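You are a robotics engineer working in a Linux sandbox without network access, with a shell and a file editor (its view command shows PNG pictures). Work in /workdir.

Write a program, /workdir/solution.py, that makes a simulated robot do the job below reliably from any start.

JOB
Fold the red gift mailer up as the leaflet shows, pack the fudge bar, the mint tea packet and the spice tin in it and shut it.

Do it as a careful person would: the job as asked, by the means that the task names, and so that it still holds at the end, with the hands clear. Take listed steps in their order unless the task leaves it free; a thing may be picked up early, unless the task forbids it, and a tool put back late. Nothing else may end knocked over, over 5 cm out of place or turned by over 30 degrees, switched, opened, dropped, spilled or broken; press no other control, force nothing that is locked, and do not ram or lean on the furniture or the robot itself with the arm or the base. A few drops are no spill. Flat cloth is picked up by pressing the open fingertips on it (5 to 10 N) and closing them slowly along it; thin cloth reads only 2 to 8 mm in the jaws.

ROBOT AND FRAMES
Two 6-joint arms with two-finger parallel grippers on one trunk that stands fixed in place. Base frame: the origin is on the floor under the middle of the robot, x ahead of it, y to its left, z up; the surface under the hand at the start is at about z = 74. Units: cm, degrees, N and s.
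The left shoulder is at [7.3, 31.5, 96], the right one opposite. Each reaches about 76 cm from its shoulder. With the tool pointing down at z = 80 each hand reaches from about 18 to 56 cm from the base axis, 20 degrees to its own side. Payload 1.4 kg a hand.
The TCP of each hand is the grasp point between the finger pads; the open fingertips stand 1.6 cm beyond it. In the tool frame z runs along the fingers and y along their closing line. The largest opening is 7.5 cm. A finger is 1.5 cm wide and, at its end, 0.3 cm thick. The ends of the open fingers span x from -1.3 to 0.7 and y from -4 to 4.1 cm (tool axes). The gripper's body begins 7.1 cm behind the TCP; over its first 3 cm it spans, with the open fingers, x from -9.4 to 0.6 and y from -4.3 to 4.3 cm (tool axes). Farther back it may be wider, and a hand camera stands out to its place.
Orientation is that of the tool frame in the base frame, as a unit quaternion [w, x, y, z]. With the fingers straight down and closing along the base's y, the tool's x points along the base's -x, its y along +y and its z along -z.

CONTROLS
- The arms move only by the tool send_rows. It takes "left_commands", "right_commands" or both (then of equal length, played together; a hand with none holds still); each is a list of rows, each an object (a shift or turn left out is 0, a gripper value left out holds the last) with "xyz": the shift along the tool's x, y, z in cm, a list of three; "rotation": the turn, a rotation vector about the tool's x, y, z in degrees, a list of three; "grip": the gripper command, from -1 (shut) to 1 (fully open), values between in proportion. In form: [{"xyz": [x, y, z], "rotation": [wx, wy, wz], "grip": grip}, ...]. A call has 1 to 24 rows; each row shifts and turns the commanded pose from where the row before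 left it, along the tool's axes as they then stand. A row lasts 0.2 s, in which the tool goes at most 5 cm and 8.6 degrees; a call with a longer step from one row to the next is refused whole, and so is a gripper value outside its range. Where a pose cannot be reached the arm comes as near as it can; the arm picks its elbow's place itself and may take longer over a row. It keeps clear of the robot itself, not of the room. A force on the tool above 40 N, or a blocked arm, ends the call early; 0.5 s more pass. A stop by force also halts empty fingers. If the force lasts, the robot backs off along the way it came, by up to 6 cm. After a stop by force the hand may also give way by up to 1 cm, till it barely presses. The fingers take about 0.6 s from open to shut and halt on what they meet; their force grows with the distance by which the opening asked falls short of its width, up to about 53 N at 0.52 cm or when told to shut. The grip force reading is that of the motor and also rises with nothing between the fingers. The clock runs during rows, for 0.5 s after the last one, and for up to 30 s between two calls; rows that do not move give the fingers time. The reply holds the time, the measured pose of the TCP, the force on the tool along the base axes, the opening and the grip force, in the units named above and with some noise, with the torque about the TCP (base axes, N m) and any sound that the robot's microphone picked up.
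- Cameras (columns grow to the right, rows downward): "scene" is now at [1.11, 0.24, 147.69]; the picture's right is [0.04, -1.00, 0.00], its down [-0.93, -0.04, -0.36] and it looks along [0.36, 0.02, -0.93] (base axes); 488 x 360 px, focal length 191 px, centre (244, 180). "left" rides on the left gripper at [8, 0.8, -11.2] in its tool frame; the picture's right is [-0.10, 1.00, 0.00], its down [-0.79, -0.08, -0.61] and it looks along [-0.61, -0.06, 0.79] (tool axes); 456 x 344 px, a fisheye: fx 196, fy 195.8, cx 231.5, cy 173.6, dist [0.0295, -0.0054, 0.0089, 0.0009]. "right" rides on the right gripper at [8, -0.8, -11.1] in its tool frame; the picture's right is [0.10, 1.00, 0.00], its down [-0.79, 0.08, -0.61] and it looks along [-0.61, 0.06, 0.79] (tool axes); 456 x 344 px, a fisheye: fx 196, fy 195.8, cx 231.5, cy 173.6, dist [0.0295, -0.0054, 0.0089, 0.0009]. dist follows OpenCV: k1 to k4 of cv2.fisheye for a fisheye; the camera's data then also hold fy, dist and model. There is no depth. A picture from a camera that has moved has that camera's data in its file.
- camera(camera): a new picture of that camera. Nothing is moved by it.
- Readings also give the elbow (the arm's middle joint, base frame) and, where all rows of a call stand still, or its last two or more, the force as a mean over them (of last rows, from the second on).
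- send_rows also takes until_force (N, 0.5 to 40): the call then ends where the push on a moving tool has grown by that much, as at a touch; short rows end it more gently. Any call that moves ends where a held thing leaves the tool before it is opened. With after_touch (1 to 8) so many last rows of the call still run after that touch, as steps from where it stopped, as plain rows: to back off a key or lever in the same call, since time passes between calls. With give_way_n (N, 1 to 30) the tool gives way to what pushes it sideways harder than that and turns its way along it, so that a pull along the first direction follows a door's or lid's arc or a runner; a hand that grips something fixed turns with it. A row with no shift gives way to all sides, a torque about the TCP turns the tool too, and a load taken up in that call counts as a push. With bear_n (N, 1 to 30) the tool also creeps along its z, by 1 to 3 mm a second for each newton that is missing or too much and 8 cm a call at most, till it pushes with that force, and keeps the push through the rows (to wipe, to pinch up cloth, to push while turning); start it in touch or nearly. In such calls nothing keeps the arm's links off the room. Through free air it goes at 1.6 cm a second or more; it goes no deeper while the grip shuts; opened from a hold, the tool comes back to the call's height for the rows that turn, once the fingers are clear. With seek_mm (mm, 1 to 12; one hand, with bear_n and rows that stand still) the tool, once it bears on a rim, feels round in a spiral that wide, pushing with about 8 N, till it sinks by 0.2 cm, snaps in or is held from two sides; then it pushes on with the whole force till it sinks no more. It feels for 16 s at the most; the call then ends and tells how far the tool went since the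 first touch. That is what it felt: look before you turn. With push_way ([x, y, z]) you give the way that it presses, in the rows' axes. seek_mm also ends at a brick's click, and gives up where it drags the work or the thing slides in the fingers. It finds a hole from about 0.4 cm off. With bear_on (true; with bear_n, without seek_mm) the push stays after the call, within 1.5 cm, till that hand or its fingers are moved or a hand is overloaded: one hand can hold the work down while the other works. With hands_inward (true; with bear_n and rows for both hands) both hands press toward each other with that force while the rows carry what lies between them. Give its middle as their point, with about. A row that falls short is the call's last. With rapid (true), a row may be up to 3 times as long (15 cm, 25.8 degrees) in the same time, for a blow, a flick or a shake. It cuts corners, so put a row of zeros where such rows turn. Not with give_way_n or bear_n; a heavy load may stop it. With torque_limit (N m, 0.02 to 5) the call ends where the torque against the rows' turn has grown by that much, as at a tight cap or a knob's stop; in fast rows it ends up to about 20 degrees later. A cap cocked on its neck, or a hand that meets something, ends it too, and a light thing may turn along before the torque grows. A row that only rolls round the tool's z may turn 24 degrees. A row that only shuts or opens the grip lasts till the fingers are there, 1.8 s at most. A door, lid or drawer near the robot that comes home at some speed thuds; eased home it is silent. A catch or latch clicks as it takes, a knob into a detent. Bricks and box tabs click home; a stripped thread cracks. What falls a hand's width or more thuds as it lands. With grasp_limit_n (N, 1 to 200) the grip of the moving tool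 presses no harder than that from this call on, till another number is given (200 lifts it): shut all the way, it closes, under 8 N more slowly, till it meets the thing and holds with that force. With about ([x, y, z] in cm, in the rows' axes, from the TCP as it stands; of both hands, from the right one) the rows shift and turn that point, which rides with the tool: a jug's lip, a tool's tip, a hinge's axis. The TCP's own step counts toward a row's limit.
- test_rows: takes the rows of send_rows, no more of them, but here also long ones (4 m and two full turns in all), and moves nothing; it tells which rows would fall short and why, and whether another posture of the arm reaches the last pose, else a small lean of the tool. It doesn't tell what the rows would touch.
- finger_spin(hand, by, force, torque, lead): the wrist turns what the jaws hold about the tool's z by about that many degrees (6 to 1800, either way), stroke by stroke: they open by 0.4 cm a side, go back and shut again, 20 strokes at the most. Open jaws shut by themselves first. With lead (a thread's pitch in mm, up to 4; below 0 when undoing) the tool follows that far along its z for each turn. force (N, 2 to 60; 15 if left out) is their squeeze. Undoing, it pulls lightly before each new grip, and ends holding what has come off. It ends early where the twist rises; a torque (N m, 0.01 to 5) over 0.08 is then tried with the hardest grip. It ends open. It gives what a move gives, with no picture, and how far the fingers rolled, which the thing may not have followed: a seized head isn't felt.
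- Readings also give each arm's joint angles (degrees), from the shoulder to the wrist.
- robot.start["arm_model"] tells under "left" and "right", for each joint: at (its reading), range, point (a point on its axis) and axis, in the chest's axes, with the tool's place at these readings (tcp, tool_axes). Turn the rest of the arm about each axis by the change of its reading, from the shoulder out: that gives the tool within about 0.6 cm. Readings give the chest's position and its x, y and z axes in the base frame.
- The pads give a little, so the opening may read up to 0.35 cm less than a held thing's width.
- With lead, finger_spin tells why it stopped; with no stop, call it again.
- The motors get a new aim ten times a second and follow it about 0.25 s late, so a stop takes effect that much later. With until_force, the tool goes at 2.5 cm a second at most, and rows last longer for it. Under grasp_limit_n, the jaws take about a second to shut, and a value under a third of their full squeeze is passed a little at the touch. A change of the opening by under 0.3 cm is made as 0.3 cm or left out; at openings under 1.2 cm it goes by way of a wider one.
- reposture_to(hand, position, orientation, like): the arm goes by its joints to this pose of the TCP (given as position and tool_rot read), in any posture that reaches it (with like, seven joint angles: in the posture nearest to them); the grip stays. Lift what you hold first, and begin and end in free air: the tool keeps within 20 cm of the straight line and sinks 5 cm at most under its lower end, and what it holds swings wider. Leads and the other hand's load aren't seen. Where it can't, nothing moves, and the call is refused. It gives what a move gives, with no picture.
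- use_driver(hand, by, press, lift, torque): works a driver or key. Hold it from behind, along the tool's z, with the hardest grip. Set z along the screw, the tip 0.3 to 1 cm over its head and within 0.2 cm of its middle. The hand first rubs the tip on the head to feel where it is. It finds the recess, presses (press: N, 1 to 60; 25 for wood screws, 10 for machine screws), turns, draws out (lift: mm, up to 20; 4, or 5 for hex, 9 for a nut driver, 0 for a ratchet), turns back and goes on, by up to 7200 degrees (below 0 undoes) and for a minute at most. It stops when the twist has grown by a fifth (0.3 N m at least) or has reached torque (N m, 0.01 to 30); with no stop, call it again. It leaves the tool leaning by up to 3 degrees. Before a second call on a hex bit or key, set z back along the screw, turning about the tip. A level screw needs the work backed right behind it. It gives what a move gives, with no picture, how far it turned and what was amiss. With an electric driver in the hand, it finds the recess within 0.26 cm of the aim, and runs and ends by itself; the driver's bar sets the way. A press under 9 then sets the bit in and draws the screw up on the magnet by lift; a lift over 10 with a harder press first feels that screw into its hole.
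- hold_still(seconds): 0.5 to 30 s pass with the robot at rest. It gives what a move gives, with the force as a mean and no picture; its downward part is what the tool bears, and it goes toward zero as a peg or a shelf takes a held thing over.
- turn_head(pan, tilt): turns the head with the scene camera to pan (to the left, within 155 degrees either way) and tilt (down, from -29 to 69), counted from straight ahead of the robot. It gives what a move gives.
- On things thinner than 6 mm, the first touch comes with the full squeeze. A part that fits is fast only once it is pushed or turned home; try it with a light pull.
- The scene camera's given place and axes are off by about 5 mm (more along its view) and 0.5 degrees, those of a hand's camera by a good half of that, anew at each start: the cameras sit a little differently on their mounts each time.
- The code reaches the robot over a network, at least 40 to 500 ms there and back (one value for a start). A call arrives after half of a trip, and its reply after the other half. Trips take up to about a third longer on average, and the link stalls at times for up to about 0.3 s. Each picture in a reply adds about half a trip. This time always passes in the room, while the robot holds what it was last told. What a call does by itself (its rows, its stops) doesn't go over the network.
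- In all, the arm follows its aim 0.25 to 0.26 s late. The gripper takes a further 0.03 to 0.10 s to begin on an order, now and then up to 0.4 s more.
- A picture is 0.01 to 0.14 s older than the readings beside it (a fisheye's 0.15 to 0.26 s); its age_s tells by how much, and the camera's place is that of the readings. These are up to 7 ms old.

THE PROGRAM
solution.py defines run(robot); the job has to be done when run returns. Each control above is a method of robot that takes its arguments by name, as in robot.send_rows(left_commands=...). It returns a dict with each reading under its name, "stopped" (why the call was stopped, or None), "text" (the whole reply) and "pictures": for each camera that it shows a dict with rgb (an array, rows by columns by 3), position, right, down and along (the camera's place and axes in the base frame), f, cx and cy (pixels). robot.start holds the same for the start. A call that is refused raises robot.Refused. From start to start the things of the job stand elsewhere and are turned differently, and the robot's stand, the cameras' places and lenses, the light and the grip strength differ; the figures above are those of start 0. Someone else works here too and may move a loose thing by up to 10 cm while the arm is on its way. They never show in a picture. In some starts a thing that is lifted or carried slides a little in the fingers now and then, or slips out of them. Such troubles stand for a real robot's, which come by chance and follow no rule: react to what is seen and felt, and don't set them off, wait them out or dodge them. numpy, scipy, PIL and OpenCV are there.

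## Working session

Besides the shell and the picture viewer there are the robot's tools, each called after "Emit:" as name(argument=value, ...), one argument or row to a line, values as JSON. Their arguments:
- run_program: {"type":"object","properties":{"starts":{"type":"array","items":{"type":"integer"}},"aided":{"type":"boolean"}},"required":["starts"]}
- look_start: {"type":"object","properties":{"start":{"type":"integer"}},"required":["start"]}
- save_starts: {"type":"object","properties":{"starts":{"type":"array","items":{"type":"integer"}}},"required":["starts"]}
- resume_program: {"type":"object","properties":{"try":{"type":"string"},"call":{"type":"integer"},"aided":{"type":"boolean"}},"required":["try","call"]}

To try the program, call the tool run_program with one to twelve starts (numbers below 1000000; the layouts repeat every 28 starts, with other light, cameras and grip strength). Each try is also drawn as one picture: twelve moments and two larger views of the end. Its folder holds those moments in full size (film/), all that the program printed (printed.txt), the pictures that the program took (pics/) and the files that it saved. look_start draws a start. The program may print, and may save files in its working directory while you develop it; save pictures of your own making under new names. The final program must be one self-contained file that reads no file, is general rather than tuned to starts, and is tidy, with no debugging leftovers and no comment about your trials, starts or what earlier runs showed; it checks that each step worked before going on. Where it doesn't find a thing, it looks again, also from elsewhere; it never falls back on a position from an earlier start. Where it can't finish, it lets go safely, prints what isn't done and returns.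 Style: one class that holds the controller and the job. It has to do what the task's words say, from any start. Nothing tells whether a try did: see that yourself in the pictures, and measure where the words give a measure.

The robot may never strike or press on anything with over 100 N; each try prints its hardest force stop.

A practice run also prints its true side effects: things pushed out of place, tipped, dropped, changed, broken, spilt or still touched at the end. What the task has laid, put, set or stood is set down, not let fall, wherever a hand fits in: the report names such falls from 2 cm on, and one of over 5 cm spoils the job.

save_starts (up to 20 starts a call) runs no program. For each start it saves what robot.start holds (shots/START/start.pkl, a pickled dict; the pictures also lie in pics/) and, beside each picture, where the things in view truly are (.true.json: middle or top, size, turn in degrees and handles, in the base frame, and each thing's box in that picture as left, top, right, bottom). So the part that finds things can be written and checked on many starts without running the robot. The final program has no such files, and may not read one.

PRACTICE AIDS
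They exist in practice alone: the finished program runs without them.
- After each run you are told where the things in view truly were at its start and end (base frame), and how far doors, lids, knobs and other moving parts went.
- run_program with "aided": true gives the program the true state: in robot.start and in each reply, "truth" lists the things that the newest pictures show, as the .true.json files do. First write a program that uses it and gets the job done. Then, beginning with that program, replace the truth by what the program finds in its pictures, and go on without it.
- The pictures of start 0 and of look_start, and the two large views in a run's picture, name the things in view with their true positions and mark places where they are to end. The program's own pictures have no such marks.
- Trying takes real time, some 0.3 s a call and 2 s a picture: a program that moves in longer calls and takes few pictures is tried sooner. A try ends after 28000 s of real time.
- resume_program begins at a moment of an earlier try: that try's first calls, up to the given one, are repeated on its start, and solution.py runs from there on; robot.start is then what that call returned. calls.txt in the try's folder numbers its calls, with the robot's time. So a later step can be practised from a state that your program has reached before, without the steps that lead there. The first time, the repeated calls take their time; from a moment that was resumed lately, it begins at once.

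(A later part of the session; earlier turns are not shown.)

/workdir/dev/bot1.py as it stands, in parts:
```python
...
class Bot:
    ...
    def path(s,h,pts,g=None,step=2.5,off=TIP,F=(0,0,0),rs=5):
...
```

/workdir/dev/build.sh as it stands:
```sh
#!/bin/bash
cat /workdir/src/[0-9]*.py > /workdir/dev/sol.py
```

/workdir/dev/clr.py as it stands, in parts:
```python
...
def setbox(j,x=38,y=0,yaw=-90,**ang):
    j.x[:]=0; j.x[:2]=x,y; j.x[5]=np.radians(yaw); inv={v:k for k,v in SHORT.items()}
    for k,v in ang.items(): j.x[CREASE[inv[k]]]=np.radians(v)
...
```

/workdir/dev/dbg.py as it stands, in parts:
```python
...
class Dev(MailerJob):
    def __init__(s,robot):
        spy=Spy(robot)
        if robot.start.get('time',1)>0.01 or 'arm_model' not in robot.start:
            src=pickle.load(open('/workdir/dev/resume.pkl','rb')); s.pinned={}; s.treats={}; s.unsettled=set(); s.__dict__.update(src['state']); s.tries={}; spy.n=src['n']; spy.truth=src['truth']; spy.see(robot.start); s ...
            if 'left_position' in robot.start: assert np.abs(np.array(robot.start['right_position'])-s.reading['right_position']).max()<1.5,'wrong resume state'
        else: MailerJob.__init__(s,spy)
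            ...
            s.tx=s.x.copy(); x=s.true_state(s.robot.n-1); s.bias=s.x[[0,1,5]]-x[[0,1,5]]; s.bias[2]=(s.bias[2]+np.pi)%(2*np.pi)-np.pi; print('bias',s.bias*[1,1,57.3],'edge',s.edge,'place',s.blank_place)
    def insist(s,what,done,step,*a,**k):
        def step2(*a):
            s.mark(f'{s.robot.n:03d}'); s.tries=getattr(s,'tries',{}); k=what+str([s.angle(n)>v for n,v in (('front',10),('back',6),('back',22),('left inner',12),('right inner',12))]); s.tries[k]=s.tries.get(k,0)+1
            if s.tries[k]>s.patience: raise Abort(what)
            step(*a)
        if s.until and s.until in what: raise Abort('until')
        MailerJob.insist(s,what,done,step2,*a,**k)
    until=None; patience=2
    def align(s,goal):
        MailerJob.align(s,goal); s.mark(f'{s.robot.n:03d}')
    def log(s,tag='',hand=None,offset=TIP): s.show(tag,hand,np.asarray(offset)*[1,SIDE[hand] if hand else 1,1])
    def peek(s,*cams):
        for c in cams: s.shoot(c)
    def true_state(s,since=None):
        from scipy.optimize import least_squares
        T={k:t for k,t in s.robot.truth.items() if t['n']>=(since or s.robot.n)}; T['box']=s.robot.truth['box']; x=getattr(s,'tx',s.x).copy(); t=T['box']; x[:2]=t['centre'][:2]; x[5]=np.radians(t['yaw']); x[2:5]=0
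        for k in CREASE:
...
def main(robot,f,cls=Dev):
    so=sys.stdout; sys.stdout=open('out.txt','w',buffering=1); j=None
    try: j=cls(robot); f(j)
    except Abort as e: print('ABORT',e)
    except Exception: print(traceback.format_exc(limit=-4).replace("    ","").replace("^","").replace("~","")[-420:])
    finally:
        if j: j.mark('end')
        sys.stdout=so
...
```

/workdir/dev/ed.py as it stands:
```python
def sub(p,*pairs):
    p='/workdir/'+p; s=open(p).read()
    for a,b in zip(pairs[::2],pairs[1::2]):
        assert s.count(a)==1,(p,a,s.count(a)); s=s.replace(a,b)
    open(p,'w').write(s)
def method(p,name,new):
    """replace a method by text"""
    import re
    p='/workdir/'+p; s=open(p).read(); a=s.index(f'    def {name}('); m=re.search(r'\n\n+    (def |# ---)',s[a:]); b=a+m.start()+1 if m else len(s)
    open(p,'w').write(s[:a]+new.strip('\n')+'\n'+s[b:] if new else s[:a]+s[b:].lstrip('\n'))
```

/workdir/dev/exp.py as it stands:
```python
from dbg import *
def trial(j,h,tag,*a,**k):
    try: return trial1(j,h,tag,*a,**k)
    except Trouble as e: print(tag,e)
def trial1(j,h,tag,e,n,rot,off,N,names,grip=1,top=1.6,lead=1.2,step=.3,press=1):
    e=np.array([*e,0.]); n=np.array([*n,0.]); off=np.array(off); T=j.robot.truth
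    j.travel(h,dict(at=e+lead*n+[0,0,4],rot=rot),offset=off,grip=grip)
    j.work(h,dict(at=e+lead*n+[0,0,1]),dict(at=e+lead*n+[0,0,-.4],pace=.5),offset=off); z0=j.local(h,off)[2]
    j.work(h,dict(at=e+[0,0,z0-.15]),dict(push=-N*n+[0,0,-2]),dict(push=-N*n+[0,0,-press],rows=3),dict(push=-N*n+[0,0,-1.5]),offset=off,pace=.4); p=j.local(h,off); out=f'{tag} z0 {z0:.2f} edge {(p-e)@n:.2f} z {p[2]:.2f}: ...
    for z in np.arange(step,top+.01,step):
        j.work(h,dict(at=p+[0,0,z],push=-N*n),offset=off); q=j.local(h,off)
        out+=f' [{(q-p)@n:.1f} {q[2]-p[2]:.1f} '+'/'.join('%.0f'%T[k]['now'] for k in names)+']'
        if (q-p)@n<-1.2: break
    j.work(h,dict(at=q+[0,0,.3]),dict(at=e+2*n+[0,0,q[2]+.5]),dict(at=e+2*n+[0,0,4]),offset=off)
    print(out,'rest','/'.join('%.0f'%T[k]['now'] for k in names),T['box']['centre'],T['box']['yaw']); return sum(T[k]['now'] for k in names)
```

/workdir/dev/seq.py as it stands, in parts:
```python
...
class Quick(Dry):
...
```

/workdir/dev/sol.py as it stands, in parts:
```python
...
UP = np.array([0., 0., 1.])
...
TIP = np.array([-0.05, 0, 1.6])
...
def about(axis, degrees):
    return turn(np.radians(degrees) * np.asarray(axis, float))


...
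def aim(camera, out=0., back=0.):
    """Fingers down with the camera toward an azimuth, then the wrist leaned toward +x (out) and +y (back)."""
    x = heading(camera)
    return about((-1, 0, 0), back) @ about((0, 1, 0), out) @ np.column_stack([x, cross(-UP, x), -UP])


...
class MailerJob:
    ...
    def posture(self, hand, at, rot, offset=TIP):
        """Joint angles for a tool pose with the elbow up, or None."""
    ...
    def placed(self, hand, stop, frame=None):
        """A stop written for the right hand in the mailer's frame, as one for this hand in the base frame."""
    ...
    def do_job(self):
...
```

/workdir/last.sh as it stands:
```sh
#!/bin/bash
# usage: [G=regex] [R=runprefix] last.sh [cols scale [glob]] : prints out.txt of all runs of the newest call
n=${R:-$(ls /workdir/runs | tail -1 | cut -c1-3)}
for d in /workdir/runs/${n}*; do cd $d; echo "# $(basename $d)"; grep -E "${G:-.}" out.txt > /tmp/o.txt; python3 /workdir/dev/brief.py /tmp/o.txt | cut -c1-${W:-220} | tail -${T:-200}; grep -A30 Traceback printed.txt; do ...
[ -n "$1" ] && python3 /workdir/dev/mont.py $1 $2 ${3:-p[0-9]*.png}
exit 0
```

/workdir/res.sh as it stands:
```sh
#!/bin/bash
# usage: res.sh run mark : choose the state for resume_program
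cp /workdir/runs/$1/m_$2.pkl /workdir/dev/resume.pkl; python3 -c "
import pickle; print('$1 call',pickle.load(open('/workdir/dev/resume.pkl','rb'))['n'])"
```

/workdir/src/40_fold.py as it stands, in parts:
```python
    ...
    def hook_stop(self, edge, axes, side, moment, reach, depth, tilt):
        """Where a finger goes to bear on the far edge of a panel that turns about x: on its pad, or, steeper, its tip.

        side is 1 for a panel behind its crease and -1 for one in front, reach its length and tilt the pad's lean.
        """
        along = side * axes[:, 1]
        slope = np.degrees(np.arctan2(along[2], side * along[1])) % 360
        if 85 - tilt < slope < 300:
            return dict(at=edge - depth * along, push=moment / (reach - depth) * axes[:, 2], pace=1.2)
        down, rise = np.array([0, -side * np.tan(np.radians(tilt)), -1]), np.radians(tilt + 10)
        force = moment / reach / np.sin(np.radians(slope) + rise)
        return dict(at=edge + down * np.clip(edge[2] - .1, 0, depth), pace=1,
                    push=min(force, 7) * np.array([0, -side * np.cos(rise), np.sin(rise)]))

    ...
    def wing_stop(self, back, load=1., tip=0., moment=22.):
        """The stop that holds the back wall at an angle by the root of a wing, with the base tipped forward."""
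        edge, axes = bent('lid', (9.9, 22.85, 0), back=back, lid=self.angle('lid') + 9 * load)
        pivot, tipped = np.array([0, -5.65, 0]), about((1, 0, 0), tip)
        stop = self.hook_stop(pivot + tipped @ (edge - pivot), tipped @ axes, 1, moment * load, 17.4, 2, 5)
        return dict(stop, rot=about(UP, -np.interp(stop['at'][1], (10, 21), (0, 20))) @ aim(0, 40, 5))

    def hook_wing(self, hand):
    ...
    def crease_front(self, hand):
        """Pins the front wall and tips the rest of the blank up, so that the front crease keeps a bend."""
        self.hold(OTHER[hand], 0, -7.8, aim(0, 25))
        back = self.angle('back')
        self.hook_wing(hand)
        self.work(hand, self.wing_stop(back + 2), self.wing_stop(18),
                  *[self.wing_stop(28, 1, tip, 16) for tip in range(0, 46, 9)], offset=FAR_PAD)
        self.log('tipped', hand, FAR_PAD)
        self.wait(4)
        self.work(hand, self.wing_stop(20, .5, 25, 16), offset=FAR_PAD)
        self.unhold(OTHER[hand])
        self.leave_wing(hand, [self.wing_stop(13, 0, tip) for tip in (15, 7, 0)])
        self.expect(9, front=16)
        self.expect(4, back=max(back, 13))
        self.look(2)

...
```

View /workdir/runs/078_start0/film.png

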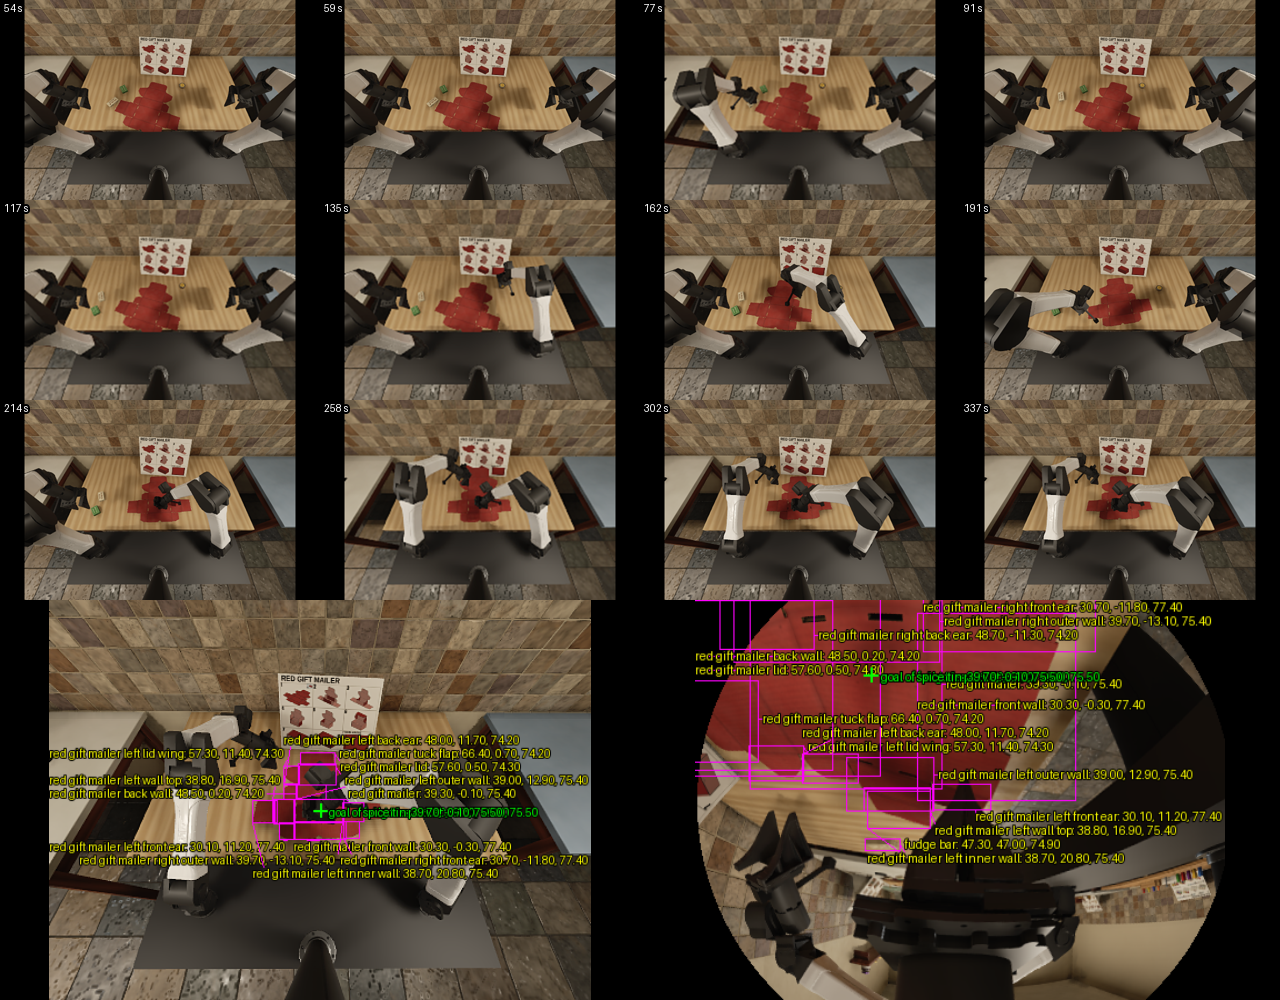

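```bash
cd /workdir/runs/078_start0 && ls | tr '\n' ' '; sed -n '160,180p' calls.txt | cut -c1-200; cat ../../dev/brief.py ../../dev/mont.py
```

```text
calls.txt film film.png l103.pkl l108.pkl l115.pkl l120.pkl l124.pkl l130.pkl l140.pkl l147.pkl l157.pkl l164.pkl l176.pkl l182.pkl l194.pkl m_036.pkl m_125.pkl m_141.pkl m_158.pkl m_176.pkl m_194.pkl m_end.pkl out.txt p038_scene.pkl p038_scene.png p040_scene.pkl p040_scene.png p042_scene.pkl p042_scene.png p044_scene.pkl p044_scene.png p048_left.pkl p048_left.png p051_left.pkl p051_left.png p062_scene.pkl p062_scene.png p064_scene.pkl p064_scene.png p068_left.pkl p068_left.png p071_left.pkl p071_left.png p082_scene.pkl p082_scene.png p084_scene.pkl p084_scene.png p088_right.pkl p088_right.png p091_right.pkl p091_right.png p102_scene.pkl p102_scene.png pics printed.txt solution.py 160 272.1 s send_rows
161 273.3 s hold_still
162 273.5 s camera
163 273.8 s camera
164 274.1 s camera
165 276.2 s send_rows
166 279.2 s send_rows
167 284.8 s send_rows
168 287.2 s send_rows
169 292.0 s hold_still
170 295.3 s send_rows
171 297.6 s send_rows
172 300.9 s send_rows
173 302.1 s hold_still
174 302.3 s camera
175 302.6 s camera
176 302.9 s camera
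177 304.6 s send_rows
178 307.4 s send_rows
179 308.6 s hold_still
180 308.8 s camera
import sys,re
last={};pose=None
for l in open(sys.argv[1]):
    l=l.rstrip()
    if ' | ' in l and re.search(r' t\d+',l):
        a,b=l.split(' | ',1); w=b.split(); p=' '.join(w[:3]); d={k:v for k,v in (x.split('=') for x in w[3:] if '=' in x)}
        num=lambda v:int(v.rstrip('?'))
        ch=[f'{k}={d.get(k,"0")}' for k in dict.fromkeys([*d,*last]) if abs(num(d.get(k,'0'))-last.get(k,0))>1]
        for c in ch: k,v=c.split('='); last[k]=num(v)
        l=a+' | '+(p+' ' if p!=pose else '')+' '.join(ch); pose=p
    if not l.startswith('SOUND'): print(l)
import sys
from PIL import Image, ImageDraw
def mont(files,out,cols=3,scale=1.0):
    ims=[Image.open(f).convert('RGB') for f in files]
    w=int(max(i.width for i in ims)*scale); h=int(max(i.height for i in ims)*scale)
    W=Image.new('RGB',(w*cols,h*((len(ims)+cols-1)//cols)))
    for k,(f,i) in enumerate(zip(files,ims)):
        i=i.resize((int(i.width*scale),int(i.height*scale)),Image.LANCZOS); ImageDraw.Draw(i).text((3,3),f.split('/')[-1],fill=(255,255,0)); W.paste(i,((k%cols)*w,(k//cols)*h))
    W.save(out)
if __name__=='__main__': mont(sys.argv[3:],'/workdir/v/a.png',int(sys.argv[1]),float(sys.argv[2]))
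```

```bash
cd /workdir && python3 - <<'E'
import sys; sys.path.insert(0,'/workdir/dev')
from ed import *
sub('src/40_fold.py',"""np.radians(tilt + 10)
        force = moment / reach / np.sin(np.radians(slope) + rise)
""","""np.radians(tilt + 5)
        force = moment / reach / np.sin(np.radians(slope) + rise) + np.interp(slope, (20, 55), (2.5, 0)) * (moment > 0)
""")
sub('dev/dbg.py',"    until=None; patience=2\n","""    until=None; patience=2; trace=()
    def work(s,hand,*stops,offset=TIP,**k):
        if sys._getframe(1).f_code.co_name not in s.trace: return MailerJob.work(s,hand,*stops,offset=offset,**k)
        for st in stops:
            MailerJob.work(s,hand,st,offset=offset,**k); offset=st.get('pad',offset); s.log(' . '+','.join('%.1f'%a for a in st.get('push',(0,0,0))),hand,offset)
""")
E
bash dev/build.sh; cat > solution.py <<'E'
import sys; sys.path.insert(0,'/workdir/dev')
from exp import *
def job(j):
    j.trace=('hook_wing','crease_front')
    j.do_job()
def run(robot): main(robot,job)
E
./res.sh 078_start0 158
```

```text
078_start0 call 158
```

Emit:
resume_program(
  try="078_start0",
  call=158,
  aided=true,
)

```text
start 0: the program ran to its end; ended at 352 s after 52 calls; force stops 0; side effects: none; picture: runs/079_start0/film.png
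truly, at the start (base frame, cm): red gift mailer middle [32.0, 9.2, 74.1], turned -108.0 degrees; fudge bar middle [42.1, 36.6, 74.9], turned 139.0 degrees; red gift mailer inside top [32.4, 9.0, 74.3], turned -108.0 degrees; mint tea packet middle [54.6, 30.0, 74.9], turned -149.0 degrees; spice tin middle [58.2, -20.1, 74.9], turned -178.0 degrees; red gift mailer right outer wall middle [28.0, -3.2, 74.1], turned to -0.0 degrees (shut 90.0, open 0.0); red gift mailer right wall top middle [26.8, -7.0, 74.1], turned to 0.0 degrees (shut 90.0, open 0.0); red gift mailer right inner wall middle [25.6, -10.7, 74.1], turned to 0.0 degrees (shut 90.0, open 0.0); red gift mailer right front ear middle [19.7, 1.0, 74.1], turned to -0.0 degrees (shut 90.0, open 0.0); red gift mailer right back ear middle [37.2, -4.6, 74.1], turned to 0.0 degrees (shut 90.0, open 0.0); red gift mailer front wall middle [23.2, 12.0, 74.1], turned to -0.0 degrees (shut 90.0, open 0.0); red gift mailer back wall middle [40.9, 6.3, 74.1], turned to -0.0 degrees (shut 90.0, open 0.0); red gift mailer right lid wing middle [46.2, -6.9, 74.1], turned to 0.0 degrees (shut 90.0, open 0.0); red gift mailer lid middle [49.6, 3.5, 74.1], turned to -0.0 degrees (shut 90.0, open 0.0); red gift mailer left front ear middle [26.8, 22.9, 74.1], turned to -0.0 degrees (shut 90.0, open 0.0); red gift mailer left outer wall middle [36.0, 21.5, 74.1], turned to -0.0 degrees (shut 90.0, open 0.0)
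truly, at the end (base frame, cm): red gift mailer middle [39.3, -0.1, 75.1], turned -88.0 degrees; fudge bar middle [47.3, 47.0, 74.9], turned -158.0 degrees; red gift mailer inside top [39.7, 0.0, 75.2], turned -88.0 degrees; red gift mailer front wall middle [30.2, -0.3, 76.7], turned to -0.0 degrees (shut 90.0, open 0.0); red gift mailer left lid wing middle [57.3, 11.3, 74.3], turned to 1.1 degrees (shut 90.0, open 0.0); red gift mailer right front ear middle [30.6, -11.8, 76.7], turned to 0.1 degrees (shut 90.0, open 0.0); red gift mailer left front ear middle [30.0, 11.2, 76.7], turned to 0.0 degrees (shut 90.0, open 0.0); red gift mailer left back ear middle [48.1, 11.7, 74.2], turned to -0.1 degrees (shut 90.0, open 0.0); red gift mailer right outer wall middle [39.6, -13.1, 75.1], turned to 0.2 degrees (shut 90.0, open 0.0); red gift mailer left outer wall middle [38.9, 12.9, 75.1], turned to 0.1 degrees (shut 90.0, open 0.0); red gift mailer lid middle [57.6, 0.4, 74.3], turned to -1.6 degrees (shut 90.0, open 0.0); red gift mailer back wall middle [48.5, 0.2, 74.2], turned to 10.9 degrees (shut 90.0, open 0.0); red gift mailer left wall top middle [38.8, 16.9, 75.1], turned to -0.1 degrees (shut 90.0, open 0.0); red gift mailer left inner wall middle [38.7, 20.8, 75.1], turned to -0.0 degrees (shut 90.0, open 0.0); red gift mailer tuck flap middle [66.4, 0.7, 74.2], turned to 0.0 degrees (shut 90.0, open 0.0); red gift mailer right back ear middle [48.7, -11.3, 74.2], turned to -0.1 degrees (shut 90.0, open 0.0)
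truly, parts that move: red gift mailer right outer wall turns from 90 (shut) to 0 (open) degrees: -0 at the start, -0 to 2.1 on the way, 0.2 at the end; red gift mailer right wall top turns from 90 (shut) to 0 (open) degrees: 0 at the start, -0.1 to 0 on the way, -0.1 at the end; red gift mailer right inner wall turns from 90 (shut) to 0 (open) degrees: 0 at the start, -0.1 to 0 on the way, -0.1 at the end; red gift mailer right front ear turns from 90 (shut) to 0 (open) degrees: -0 at the start, -0 to 0.1 on the way, 0.1 at the end; red gift mailer right back ear turns from 90 (shut) to 0 (open) degrees: 0 at the start, -0.1 to 0 on the way, -0.1 at the end; red gift mailer front wall turns from 90 (shut) to 0 (open) degrees: -0 at the start, -0 to 11.5 on the way, -0 at the end; red gift mailer back wall turns from 90 (shut) to 0 (open) degrees: -0 at the start, -0 to 42.6 on the way, 10.9 at the end; red gift mailer right lid wing turns from 90 (shut) to 0 (open) degrees: 0 at the start, 0 to 0.2 on the way, 0.2 at the end
```

```bash
cd /workdir; W=150 T=3000 ./last.sh | grep -v '^==\|seen\|gripped\| set d\| held d' | head -150
```

```text
# 079_start0
158 >> the front wall is not up | 39.2,-0.1,75.4 -88 t12 back=13 lid=-2
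164 L hold<crease_front [] | 39.1,-0.1,74.2 -88 t0 lid=0
164 hold 21 d 0.0,-7.8,0.3 at 0.7,-9.0,0.3 F 1,-1,27 | 
166  . 0.0,0.0,0.0 d -10.7,24.3,1.9 at -10.6,24.3,1.9 F -3,-13,2 | 39.1,-0.1,74.1 -88 t0 back=11 lid=-2
167  . 0.0,-0.0,0.0 d -9.9,22.3,1.9 at -9.9,22.0,1.6 F 2,12,-2 | 
168  . 0.0,-2.7,0.0 d -9.9,22.3,1.9 at -9.9,21.8,1.6 F 1,9,-2 | 
169  . 0.0,-4.5,0.8 d -9.9,21.6,3.9 at -9.9,21.1,4.0 F 1,13,-2 | back=20 lid=0
170  . 0.0,-4.2,0.7 d -9.9,21.4,4.5 at -9.9,20.8,4.7 F 1,14,-2 | 39.1,-0.1,74.2 -88 t0 back=22
171  . 0.0,-2.6,0.5 d -9.9,20.1,7.2 at -9.9,19.7,7.2 F 2,12,-0 | back=30 lid=3 lw=2
172  . 0.0,-1.8,0.3 d -9.9,18.3,11.1 at -10.0,17.8,10.7 F 1,8,-2 | 39.0,-0.1,74.7 -88 t5 front=5 back=34
173  . 0.0,-1.1,0.2 d -9.9,15.9,14.8 at -10.1,15.6,14.3 F 2,10,-1 | 38.9,-0.1,75.2 -88 t11 front=11 back=38 lid=6 lo=2 ro=2
174  . 0.0,-0.9,0.2 d -9.9,13.1,18.0 at -9.7,12.5,17.9 F 1,9,1 | 39.1,-0.1,74.2 -88 t0 back=13 lid=0 lw=0 front=0 lo=0 ro=0
175  . 0.0,-0.9,0.2 d -9.9,9.7,20.7 at -9.8,9.3,20.7 F 1,9,2 | 
176  . 0.0,-1.0,0.2 d -9.9,5.8,22.8 at -9.9,5.0,22.9 F 0,8,3 | 
176 tipped d -9.9,5.8,22.8 at -9.9,5.0,22.9 F 0,8,3 | 
178  . 0.0,-1.0,0.2 d -9.9,16.2,15.3 at -10.0,15.2,14.9 F -2,-11,-2 | lid=-2
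184 L crease_front<raise_front [] | 39.2,-0.1,75.3 -88 t12 
184 >> the front wall is not up | 
190 L hold<crease_front [] | 39.2,-0.1,74.2 -88 t0 lid=0
190 hold 21 d 0.1,-7.8,0.3 at 0.6,-8.8,0.2 F 2,-3,27 | 
192  . 0.0,0.0,0.0 d -10.7,24.3,1.6 at -10.8,24.2,1.6 F -2,-12,2 | 39.2,-0.1,74.1 -88 t0 back=10
193  . 0.0,-0.0,0.0 d -9.9,22.3,1.6 at -10.0,22.0,1.5 F 1,12,-1 | lid=-2
194  . 0.0,-2.8,0.0 d -9.9,22.3,1.6 at -9.9,21.9,1.5 F 0,6,-3 | 
195  . 0.0,-4.6,0.8 d -9.9,21.7,3.7 at -10.0,21.1,3.9 F 1,12,-1 | back=19 lid=0
196  . 0.0,-4.2,0.7 d -9.9,21.4,4.5 at -9.9,20.9,4.7 F 1,13,-1 | 39.2,-0.1,74.2 -88 t0 back=22
197  . 0.0,-2.6,0.5 d -9.9,20.1,7.2 at -10.0,19.8,7.2 F 2,13,-1 | back=29 lid=3 lw=2
198  . 0.0,-1.9,0.3 d -9.9,18.3,11.1 at -10.1,17.9,10.7 F 0,6,-2 | 39.1,-0.1,74.7 -88 t5 front=5 back=34 lid=5
199  . 0.0,-1.1,0.2 d -9.9,16.0,14.8 at -10.1,15.5,14.2 F 2,7,-1 | 39.0,-0.1,75.3 -88 t11 front=12 back=38 lo=2 ro=2
200  . 0.0,-0.9,0.2 d -9.9,13.1,18.0 at -9.8,12.4,18.0 F 2,9,1 | 39.2,-0.1,74.2 -88 t0 back=11 lid=-2 lw=0 front=0 lo=0 ro=0
201  . 0.0,-0.9,0.2 d -9.9,9.7,20.7 at -9.8,9.2,20.7 F 1,9,1 | 
202  . 0.0,-1.0,0.2 d -9.9,5.8,22.8 at -9.8,4.8,22.8 F -0,8,4 | 
202 tipped d -9.9,5.8,22.8 at -9.8,4.8,22.8 F -0,8,4 | 
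204  . 0.0,-1.0,0.2 d -9.9,16.3,15.3 at -10.0,15.2,14.9 F -1,-11,-2 | 
210 L crease_front<raise_front [] | 39.3,-0.1,75.1 -88 t10 
210 >> the front wall is not up | 
ABORT the front wall is not up
```

```bash
cd /workdir && python3 - <<'E'
import sys; sys.path.insert(0,'/workdir/dev')
from ed import *
sub('src/40_fold.py',"""        stop = self.hook_stop(pivot + tipped @ (edge - pivot), tipped @ axes, 1, moment * load, 17.4, 2, 5)
        return dict(stop, rot=about(UP, -np.interp(stop['at'][1], (10, 21), (0, 20))) @ aim(0, 40, 5))
""","""        depth, tilt = np.interp(tip, (0, 18), (2, 3.2)), np.interp(tip, (0, 18), (5, 25))
        stop = self.hook_stop(pivot + tipped @ (edge - pivot), tipped @ axes, 1, moment * load, 17.4, depth, tilt)
        return dict(stop, rot=about(UP, -np.interp(stop['at'][1], (10, 21), (0, 20))) @ aim(0, 40, tilt))
""","self.wing_stop(28, 1, tip, 16) for tip in range(0, 46, 9)","self.wing_stop(32, 1, tip, 16) for tip in range(0, 46, 9)")
E
bash dev/build.sh; cat dev/seq.py dev/dry.py
```

```text
from dry import *
def A(j,**ang):
    inv={v:k for k,v in SHORT.items()}
    for k,v in ang.items(): j.x[CREASE[inv[k]]]=np.radians(v)
def steps(j):
    yield 'cb',lambda:(j.crease_back('right'),A(j,back=12))
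    yield 'cf',lambda:(j.crease_front('right'),A(j,front=18))
    yield 'ff',lambda:(j.fold_front('right',134),A(j,front=80))
    yield 'rb',lambda:(j.raise_back('right'),A(j,back=32))
    yield 'fb',lambda:(j.fold_back('right'),A(j,back=90,front=87),j.park(*HANDS))
    for h in ('right','left'):
        o=OTHER[h]; c=h[0]
        yield c+'tf',lambda:j.take_front(o)
        yield c+'be',lambda:(j.fold_ear(h,'back',162),A(j,**{c+'be':95}))
        yield c+'fe',lambda:(j.fold_ear(h,'front',156),A(j,**{c+'fe':95}))
        yield c+'sb',lambda:j.straighten_back(h)
        yield c+'cs',lambda:j.crease_side(h)
        yield c+'rs',lambda:(j.roll_side(h),A(j,**{c+'o':90,c+'t':90,c+'i':90}))
        yield c+'ls',lambda:(j.latch_side(h),j.park(h),j.leave_front(o),j.park(o))
    yield 'bf',lambda:(j.take_front('right',latched=True),j.bend_flap('left'),A(j,lid=-27,flap=72))
    yield 'lw',lambda:(j.fold_wing('left'),j.park('left'),j.leave_front('right'),j.park('right'))
    yield 'rw',lambda:(j.take_front('left',latched=True),j.fold_wing('right'))
    yield 'ca',lambda:(j.catch_flap('right'),j.leave_front('left'),j.park('left'))
    yield 'sh',lambda:j.shut_lid('right')
class Quick(Dry):
    low=None
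    def log(s,*a): pass
    def local(s,hand,offset=TIP): return MailerJob.local(s,hand,offset)
    def play(s,routes,**k):
        n=max(len(r) for r in routes.values())
        for i in range(n):
            for h,rows in routes.items():
                q,g,F,off=rows[min(i,len(rows)-1)]; p,R=s.command(h,q,F,off); s.cq[h],miss=s.solve(h,p,R,q)
                if g is not None: s.width[h]=3.75*(g+1)
                if s.quiet: continue
                L=s.arms[h]['limits']; m=np.degrees(np.minimum(s.cq[h]-L[:,0],L[:,1]-s.cq[h]))
                if m.min()<1.5: s.notes[f'J{m.argmin()+1}']=round(min(m.min(),s.notes.get(f'J{m.argmin()+1}',9)),1)
                if q[2]<.45: s.notes['elb']=round(min(q[2],s.notes.get('elb',9)),2)
                if i%3==0 or i==n-1:
                    C=hand_parts(s,h,s.cq[h],s.width[h])
                    for a,P in C.items():
                        if P[:,0].min()<18 and P[:,2].min()<94:
                            d=gjk(P,TAB['plat'])
                            if d<2: s.notes['plat']=round(min(d,s.notes.get('plat',9)),1)
                    if s.low is not None:
                        o,B=s.ground(); P=np.vstack(list(hand_parts(s,h,q,s.width[h]).values())); P=(P-o)@B; s.low.append(P[P[:,2]<3.3])
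def run(x,y,yaw,low=None,only=None):
    j=Quick(); setbox(j,x,y,yaw); j.low=low; out=[]
    for name,f in steps(j):
        j.notes={}
        try: f()
        except Trouble as e:
            j.notes['X']=1; j.pinned={} if name in('cb','cf','ff','rb','fb') else j.pinned
        if j.notes: out.append(name+':'+','.join(k if k=='X' else f'{k}={v}' for k,v in j.notes.items()))
    return ' '.join(out)
if __name__=='__main__':
    for pose in eval(sys.argv[1]): print(pose,run(*pose),flush=True)
# dry run: ideal arms, reports clearances for each play() call
from clr import *
class Dry(MailerJob):
    def __init__(s,start=12):
        class R: pass
        r=R(); r.start=pickle.load(open(f'/workdir/shots/{start}/start.pkl','rb')); s.ready=False; MailerJob.__init__(s,r); s.ready=True
        s.width={h:7.5 for h in HANDS}; s.cq=dict(s.goal); s.tag=''; s.D=[]; s.quiet=True; s.state=None; s.ignore=()
        s.park(*HANDS); s.quiet=False
    def joints(s,h): return s.goal[h] if s.ready else MailerJob.joints(s,h)
    def read_joints(s,h): return s.goal[h] if s.ready else MailerJob.read_joints(s,h)
    def look(s,*a,**k): pass
    def wait(s,t): pass
    def log(s,tag='',*a):
        if not s.quiet: print('  --',tag)
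    def send(s,poses,**k):
        for h,r in poses[-1].items():
            if r[2] is not None: s.width[h]=3.75*(r[2]+1)
    def snap(s,tag=''): s.D.append(picture(s,{h:hand_parts(s,h,s.goal[h],s.width[h]) for h in HANDS},tag))
    def play(s,routes,**k):
        n=max(len(r) for r in routes.values()); worst={}
        def note(kind,P,Q,lim,i):
            for a,A in P.items():
                for b,B in Q.items():
                    if np.any(A.min(0)-B.max(0)>lim) or np.any(B.min(0)-A.max(0)>lim): continue
                    d=gjk(A,B); key=f'{kind}{a}/{SHORT.get(b,b)}'
                    if d<lim:
                        w=worst.setdefault(key,[d,i,i]); w[0]=min(w[0],d); w[2]=i
        for i in range(n):
            for h,rows in routes.items():
                q,g,F,off=rows[min(i,len(rows)-1)]; p,R=s.command(h,q,F,off); s.cq[h],miss=s.solve(h,p,R,q)
                if g is not None: s.width[h]=3.75*(g+1)
                L=s.arms[h]['limits']; m=np.degrees(np.minimum(s.cq[h]-L[:,0],L[:,1]-s.cq[h]))
                if m.min()<3: w=worst.setdefault(f'{h[0]}:limit J{m.argmin()+1}',[m.min(),i,i]); w[2]=i
                dev=np.linalg.norm(p-s.chain(h,q)[0])
                if dev>13.2: w=worst.setdefault(f'{h[0]}:deviation',[dev,i,i]); w[2]=i
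            if s.quiet or (i%2 and i<n-1): continue
            if s.state: s.state(i/(max(n-1,1)))
            A={h:hand_parts(s,h,s.goal[h],s.width[h]) for h in HANDS}; C={h:hand_parts(s,h,s.cq[h],s.width[h]) for h in HANDS}
            note('LR ',A['left'],A['right'],1.5,i); note('CMD ',C['left'],C['right'],3,i); P=panels(s)
            for h in routes:
                if h in s.pinned and len(routes)>1: continue
                note(h[0]+':',{k:v for k,v in A[h].items() if k[0]!='f' or k=='fore'},{**P,**TAB},1,i); note(h[0]+':cmd ',C[h],{'plat':TAB['plat']},3.5,i)
                note(h[0]+':',{k:v for k,v in A[h].items() if k in('f+','f-')},{k:v for k,v in P.items() if SHORT[k] not in s.ignore and (v[:,2].max()>TABLE+.5)},.5,i)
        if not s.quiet: print(f"{'+'.join(h[0] for h in routes)} {n}:",'; '.join(f'{k} {d:.1f}@{a}-{b}' for k,(d,a,b) in sorted(worst.items(),key=lambda t:t[1][0])[:7]))
```

Emit:
resume_program(
  try="078_start0",
  call=158,
  aided=true,
)

```text
start 0: the program ran to its end; ended at 344 s after 45 calls; force stops 0; side effects: none; picture: runs/080_start0/film.png
truly, at the start (base frame, cm): red gift mailer middle [32.0, 9.2, 74.1], turned -108.0 degrees; fudge bar middle [42.1, 36.6, 74.9], turned 139.0 degrees; red gift mailer inside top [32.4, 9.0, 74.3], turned -108.0 degrees; mint tea packet middle [54.6, 30.0, 74.9], turned -149.0 degrees; spice tin middle [58.2, -20.1, 74.9], turned -178.0 degrees; red gift mailer right outer wall middle [28.0, -3.2, 74.1], turned to -0.0 degrees (shut 90.0, open 0.0); red gift mailer right wall top middle [26.8, -7.0, 74.1], turned to 0.0 degrees (shut 90.0, open 0.0); red gift mailer right inner wall middle [25.6, -10.7, 74.1], turned to 0.0 degrees (shut 90.0, open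 0.0); red gift mailer right front ear middle [19.7, 1.0, 74.1], turned to -0.0 degrees (shut 90.0, open 0.0); red gift mailer right back ear middle [37.2, -4.6, 74.1], turned to 0.0 degrees (shut 90.0, open 0.0); red gift mailer front wall middle [23.2, 12.0, 74.1], turned to -0.0 degrees (shut 90.0, open 0.0); red gift mailer back wall middle [40.9, 6.3, 74.1], turned to -0.0 degrees (shut 90.0, open 0.0); red gift mailer right lid wing middle [46.2, -6.9, 74.1], turned to 0.0 degrees (shut 90.0, open 0.0); red gift mailer lid middle [49.6, 3.5, 74.1], turned to -0.0 degrees (shut 90.0, open 0.0); red gift mailer left front ear middle [26.8, 22.9, 74.1], turned to -0.0 degrees (shut 90.0, open 0.0); red gift mailer left outer wall middle [36.0, 21.5, 74.1], turned to -0.0 degrees (shut 90.0, open 0.0)
truly, at the end (base frame, cm): red gift mailer middle [39.2, -0.1, 75.3], turned -88.0 degrees; fudge bar middle [47.3, 47.0, 74.9], turned -158.0 degrees; red gift mailer inside top [39.6, -0.1, 75.4], turned -88.0 degrees; mint tea packet middle [34.7, 47.9, 74.9], turned -145.0 degrees; spice tin middle [55.6, -34.3, 74.9], turned 160.0 degrees; red gift mailer right inner wall middle [39.9, -21.0, 75.4], turned to -0.0 degrees (shut 90.0, open 0.0); red gift mailer left inner wall middle [38.5, 20.8, 75.4], turned to -0.0 degrees (shut 90.0, open 0.0); red gift mailer right wall top middle [39.7, -17.1, 75.4], turned to -0.0 degrees (shut 90.0, open 0.0); red gift mailer left wall top middle [38.7, 16.9, 75.4], turned to 0.0 degrees (shut 90.0, open 0.0); red gift mailer right front ear middle [30.6, -11.9, 77.3], turned to 0.0 degrees (shut 90.0, open 0.0); red gift mailer right outer wall middle [39.6, -13.1, 75.4], turned to 0.2 degrees (shut 90.0, open 0.0);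 red gift mailer left front ear middle [29.9, 11.1, 77.3], turned to 0.0 degrees (shut 90.0, open 0.0); red gift mailer left outer wall middle [38.8, 12.9, 75.4], turned to 0.2 degrees (shut 90.0, open 0.0); red gift mailer right back ear middle [48.6, -11.4, 74.2], turned to -0.0 degrees (shut 90.0, open 0.0); red gift mailer left back ear middle [47.9, 11.7, 74.2], turned to -0.0 degrees (shut 90.0, open 0.0)
truly, parts that move: red gift mailer right outer wall turns from 90 (shut) to 0 (open) degrees: -0 at the start, -0 to 1.4 on the way, 0.2 at the end; red gift mailer right wall top turns from 90 (shut) to 0 (open) degrees: 0 at the start, 0 to 0 on the way, -0 at the end; red gift mailer right inner wall turns from 90 (shut) to 0 (open) degrees: 0 at the start, 0 to 0 on the way, -0 at the end; red gift mailer right front ear turns from 90 (shut) to 0 (open) degrees: -0 at the start, -0 to -0 on the way, 0 at the end; red gift mailer right back ear turns from 90 (shut) to 0 (open) degrees: 0 at the start, 0 to 0 on the way, -0 at the end; red gift mailer front wall turns from 90 (shut) to 0 (open) degrees: -0 at the start, -0 to 7.2 on the way, -0 at the end; red gift mailer back wall turns from 90 (shut) to 0 (open) degrees: -0 at the start, -0 to 34.5 on the way, 12.9 at the end; red gift mailer right lid wing turns from 90 (shut) to 0 (open) degrees: 0 at the start, 0 to 0.2 on the way, 0.2 at the end
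```

```bash
cd /workdir; W=150 T=3000 ./last.sh | grep -v '^==\|seen\|gripped\| set d\| held d' | head -170
```

```text
# 080_start0
158 >> the front wall is not up | 39.2,-0.1,75.4 -88 t12 back=13 lid=-2
164 L hold<crease_front [] | 39.0,-0.1,74.2 -88 t0 lid=0
164 hold 21 d 0.0,-7.8,0.3 at 0.7,-9.0,0.3 F 2,-2,28 | 
166  . 0.0,0.0,0.0 d -10.7,24.3,1.9 at -10.6,24.3,1.9 F -3,-13,2 | 39.0,-0.1,74.1 -88 t0 lid=-2
167  . 0.0,-0.0,0.0 d -9.9,22.3,1.9 at -9.9,22.0,1.7 F 2,12,-2 | 
168  . 0.0,-2.7,0.0 d -9.9,22.3,1.9 at -9.9,21.9,1.6 F 1,8,-2 | 
169  . 0.0,-4.5,0.8 d -9.9,21.6,3.9 at -9.9,21.0,4.0 F 0,9,-1 | back=20 lid=0
170  . 0.0,-4.2,0.7 d -9.9,21.4,4.5 at -9.9,20.8,4.8 F 1,12,-2 | 39.0,-0.1,74.2 -88 t0 back=22
171  . 0.0,-2.3,0.4 d -9.9,19.4,8.2 at -10.0,19.2,8.2 F 1,11,-2 | 39.0,-0.1,74.2 -88 t1 back=32 lid=4 lw=2
172  . 0.0,-1.4,0.5 d -9.9,17.0,11.4 at -9.9,17.2,11.4 F -1,-11,-1 | 39.0,-0.1,74.8 -88 t7 front=7 back=34
172 TROUBLE the left hand cannot reach [52.0, 10.0, 88.0] | 
181 L insist<insist [0.5,-0.1,0.0 tip15 front+8 back-7] | 39.2,-0.1,75.3 -88 t12 front=-8 back=20 lid=0 lw=0
181 >> the front wall is not up | 
186 L hold<crease_front [front-6] | 39.0,-0.1,74.2 -88 t0 back=13 front=0
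186 hold 21 d 0.0,-7.7,0.3 at 0.7,-8.8,0.2 F 1,-1,27 | 
188  . 0.0,0.0,0.0 d -10.7,24.3,1.7 at -10.7,24.2,1.7 F -4,-13,1 | 39.0,-0.1,74.1 -88 t0 back=11
189  . 0.0,-0.0,0.0 d -9.9,22.3,1.7 at -10.1,22.3,1.6 F 0,11,-1 | 
190  . 0.0,-2.8,0.0 d -9.9,22.3,1.7 at -9.9,21.9,1.5 F 0,12,-2 | 
191  . 0.0,-4.6,0.8 d -9.9,21.7,3.8 at -9.9,21.1,4.0 F 1,12,-1 | back=20
192  . 0.0,-4.2,0.7 d -9.9,21.4,4.5 at -9.9,20.8,4.7 F 1,12,-1 | back=22
193  . 0.0,-2.3,0.4 d -9.9,19.4,8.2 at -10.0,19.2,8.3 F 1,11,-1 | 39.0,-0.1,74.3 -88 t1 back=31 lid=4 lw=2
194  . 0.0,-1.4,0.5 d -9.9,17.0,11.4 at -10.0,17.2,11.5 F -1,-11,-0 | 39.0,-0.1,74.9 -88 t7 front=7 back=35
194 TROUBLE the left hand cannot reach [52.0, 10.0, 88.0] | 
203 L insist<insist [0.5,-0.1,0.0 tip15 front+9 back-8] | 39.2,-0.1,75.3 -88 t12 front=-9 back=21 lid=0 lw=0
203 >> the front wall is not up | 
ABORT the front wall is not up
```

```bash
cd /workdir && cat dev/clr.py | head -60; cat > dev/d1.py <<'E'
from seq import *
j=Quick()
for pose in ((35.5,0,-90),(39,0,-88),(42,-3,-96)):
  setbox(j,*pose)
  for h in HANDS:
    print(pose,h)
    for tilt in (15,25):
      row=[]
      for out in (20,30,40,55):
        for yaw in (-40,-20,0,20):
            m=99
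            for at in ((9.9,16,13),(9.9,11,18),(9.9,5,22)):
                st=j.placed(h,dict(at=at,rot=about(UP,yaw)@aim(0,out,tilt)))
                q=j.posture(h,st['at'],st['rot'],FAR_PAD*[1,SIDE[h],1])
                m=min(m,-1 if q is None else np.degrees(np.abs(j.arms[h]['limits']-q[:,None]).min()))
            row.append(f'{out}/{yaw}:{m:.0f}')
      print('  ',tilt,' '.join(row))
E
cd dev && python3 d1.py
```

```text
# offline clearance checks and drawings
from dbg import *
from scipy.spatial import ConvexHull
def gjk(A,B):
    # distance between convex point sets (Frank-Wolfe with exact small solves)
    from scipy.optimize import nnls
    D=(A[:,None]-B[None]).reshape(-1,3); M=np.vstack([D.T,1e3*np.ones(len(D))]); w,_=nnls(M,np.array([0,0,0,1e3])); return np.linalg.norm(D.T@w/w.sum())
def hand_parts(j,h,q,width):
    p,R,pts,ax=j.chain(h,q); P={n:p+H@R.T for n,H in zip(['f+','f-','rail','motor','cam'],j.hand_hulls(width))}
    ball=np.array([v for v in np.vstack([np.eye(3),-np.eye(3),unit(np.array([(a,b,c) for a in(-1,1) for b in(-1,1) for c in(-1,1)]))])])
    C=pts[5]+ax[5]*((pts[4]-pts[5])@ax[5]); d=ax[4]*np.sign((ax[4]*[1,1,0])@(C-pts[0])+ax[4][2]*5); u=unit(np.cross(d,ax[2])); w=np.cross(d,u)
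    ring=np.array([np.cos(a)*u+np.sin(a)*w for a in np.arange(8)*np.pi/4])
    P['j5']=np.vstack([C+3*d+3.3*ring,C+9.3*d+3.3*ring]); E=pts[3]+ax[3]*((C-pts[3])@ax[3]); P['wrist']=np.vstack([E+4.5*ball,C+3.6*ball])
    P['fore']=np.vstack([pts[2]+ax[3]*((C-pts[2])@ax[3])+4.8*ball,E+4.5*ball]); return P
def panels(j,x=None):
    rots,shifts,_=j.unfold(j.x if x is None else x)
    return {n:np.array([(a,b,z) for a,b in PANELS[n][3] for z in(0,CARD)])@rots[i].T+shifts[i] for i,n in enumerate(NAMES)}
def near(P,Q,lim=1.5):
    o=[]
    for a,A in P.items():
        for b,B in Q.items():
            if np.any(A.min(0)-B.max(0)>lim) or np.any(B.min(0)-A.max(0)>lim): continue
            d=gjk(A,B)
            if d<lim: o.append((d,a,SHORT.get(b,b)))
    return ' '.join(f'{a}/{b}:{d:.1f}' for d,a,b in sorted(o)[:7])
def setbox(j,x=38,y=0,yaw=-90,**ang):
    j.x[:]=0; j.x[:2]=x,y; j.x[5]=np.radians(yaw); inv={v:k for k,v in SHORT.items()}
    for k,v in ang.items(): j.x[CREASE[inv[k]]]=np.radians(v)
def pose(j,h,at,rot,offset=TIP):
    s=j.placed(h,dict(at=at,rot=rot)); return j.posture(h,s['at'],s['rot'],np.asarray(offset)*[1,SIDE[h],1])
TAB={'table':np.array([(x,y,z) for x in(15,90) for y in(-70,70) for z in(70,74)],float),'plat':np.array([(x,y,z) for x in(-10,15) for y in(-40,40) for z in(86,91)],float)}
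def check(j,tag,hands,lim=1.2,draw=None):
    # hands: {hand:(at,rot,offset,width[,push])}
    parts={}; cmd={}; out=tag
    for h,(at,rot,off,w,*push) in hands.items():
        q=pose(j,h,at,rot,off)
        if q is None: out+=f' | {h} UNREACH'; continue
        parts[h]=cmd[h]=hand_parts(j,h,q,w); out+=f' | {h[0]} q{np.degrees(q[2:]).round().astype(int).tolist()} '+near(parts[h],{**panels(j),**TAB},lim)
        if push:
            p,R,pts,ax=j.chain(h,q); F=j.placed(h,dict(push=push[0]))['push']; t=cross(ax,p+R@(np.array(off)*[1,SIDE[h],1])-pts)@F; qc=q+t*(1/STIFFNESS+GIVE); cmd[h]=hand_parts(j,h,qc,w)
            L=j.arms[h]['limits']
            if np.any(qc<L[:,0]) or np.any(qc>L[:,1]): out+=f' LIMIT{np.degrees(qc).round().astype(int).tolist()}'
            n=near(cmd[h],{'plat':TAB['plat']},2); out+=' cmd:'+n if n else ''
    if len(parts)==2: out+=' | LR '+near(parts['left'],parts['right'],2.5)[:40]+' | cmd '+near(cmd['left'],cmd['right'],2.5)[:40]
    print(out)
    if draw is not None: draw.append(picture(j,parts,tag))
def picture(j,parts,tag='',sc=7):
    o,B=j.frame(); ims=[]
    for ax,(u,v,cy) in enumerate((((1,0,0),(0,0,1),.85),((0,1,0),(0,0,1),.85),((1,0,0),(0,1,0),.55))):
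        im=np.full((300,380,3),255,np.uint8); M=B@np.array([u,v],float).T
        f=lambda P:np.round(((P-o)@M)*[sc,-sc]+[190,300*cy]).astype(np.int32)
        for n,P in panels(j).items(): cv2.polylines(im,[cv2.convexHull(f(P))],True,(220,0,0),1,cv2.LINE_AA)
        for h,ps in parts.items():
            for n,P in ps.items(): cv2.polylines(im,[cv2.convexHull(f(P))],True,(0,130,0) if h=='left' else (0,0,220),1,cv2.LINE_AA)
        cv2.putText(im,tag if ax==0 else '',(3,12),0,.45,(0,0,0)); ims.append(im)
    return np.hstack(ims)
def save(draw): Image.fromarray(np.vstack(draw)).save('/workdir/v/a.png')
(35.5, 0, -90) left
   15 20/-40:21 20/-20:7 20/0:-1 20/20:-1 30/-40:36 30/-20:23 30/0:-1 30/20:-1 40/-40:51 40/-20:35 40/0:10 40/20:-1 55/-40:50 55/-20:37 55/0:21 55/20:-1
   25 20/-40:8 20/-20:-1 20/0:-1 20/20:-1 30/-40:31 30/-20:4 30/0:-1 30/20:-1 40/-40:47 40/-20:24 40/0:-1 40/20:-1 55/-40:45 55/-20:32 55/0:-1 55/20:-1
(35.5, 0, -90) right
   15 20/-40:21 20/-20:7 20/0:-1 20/20:-1 30/-40:36 30/-20:23 30/0:-1 30/20:-1 40/-40:51 40/-20:35 40/0:10 40/20:-1 55/-40:50 55/-20:37 55/0:21 55/20:-1
   25 20/-40:8 20/-20:-1 20/0:-1 20/20:-1 30/-40:31 30/-20:4 30/0:-1 30/20:-1 40/-40:47 40/-20:24 40/0:-1 40/20:-1 55/-40:45 55/-20:32 55/0:-1 55/20:-1
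(39, 0, -88) left
   15 20/-40:-1 20/-20:-1 20/0:-1 20/20:-1 30/-40:35 30/-20:17 30/0:-1 30/20:-1 40/-40:51 40/-20:34 40/0:-1 40/20:-1 55/-40:53 55/-20:38 55/0:16 55/20:-1
   25 20/-40:-1 20/-20:-1 20/0:-1 20/20:-1 30/-40:26 30/-20:-1 30/0:-1 30/20:-1 40/-40:46 40/-20:17 40/0:-1 40/20:-1 55/-40:45 55/-20:32 55/0:-1 55/20:-1
(39, 0, -88) right
   15 20/-40:-1 20/-20:-1 20/0:-1 20/20:-1 30/-40:31 30/-20:-1 30/0:-1 30/20:-1 40/-40:48 40/-20:28 40/0:-1 40/20:-1 55/-40:50 55/-20:36 55/0:2 55/20:-1
   25 20/-40:-1 20/-20:-1 20/0:-1 20/20:-1 30/-40:17 30/-20:-1 30/0:-1 30/20:-1 40/-40:42 40/-20:-1 40/0:-1 40/20:-1 55/-40:43 55/-20:31 55/0:-1 55/20:-1
(42, -3, -96) left
   15 20/-40:-1 20/-20:-1 20/0:-1 20/20:-1 30/-40:-1 30/-20:-1 30/0:-1 30/20:-1 40/-40:41 40/-20:-1 40/0:-1 40/20:-1 55/-40:49 55/-20:36 55/0:-1 55/20:-1
   25 20/-40:-1 20/-20:-1 20/0:-1 20/20:-1 30/-40:-1 30/-20:-1 30/0:-1 30/20:-1 40/-40:-1 40/-20:-1 40/0:-1 40/20:-1 55/-40:42 55/-20:-1 55/0:-1 55/20:-1
(42, -3, -96) right
   15 20/-40:-1 20/-20:-1 20/0:-1 20/20:-1 30/-40:33 30/-20:12 30/0:-1 30/20:-1 40/-40:50 40/-20:32 40/0:-1 40/20:-1 55/-40:52 55/-20:37 55/0:11 55/20:-1
   25 20/-40:-1 20/-20:-1 20/0:-1 20/20:-1 30/-40:22 30/-20:-1 30/0:-1 30/20:-1 40/-40:45 40/-20:11 40/0:-1 40/20:-1 55/-40:44 55/-20:32 55/0:-1 55/20:-1
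```

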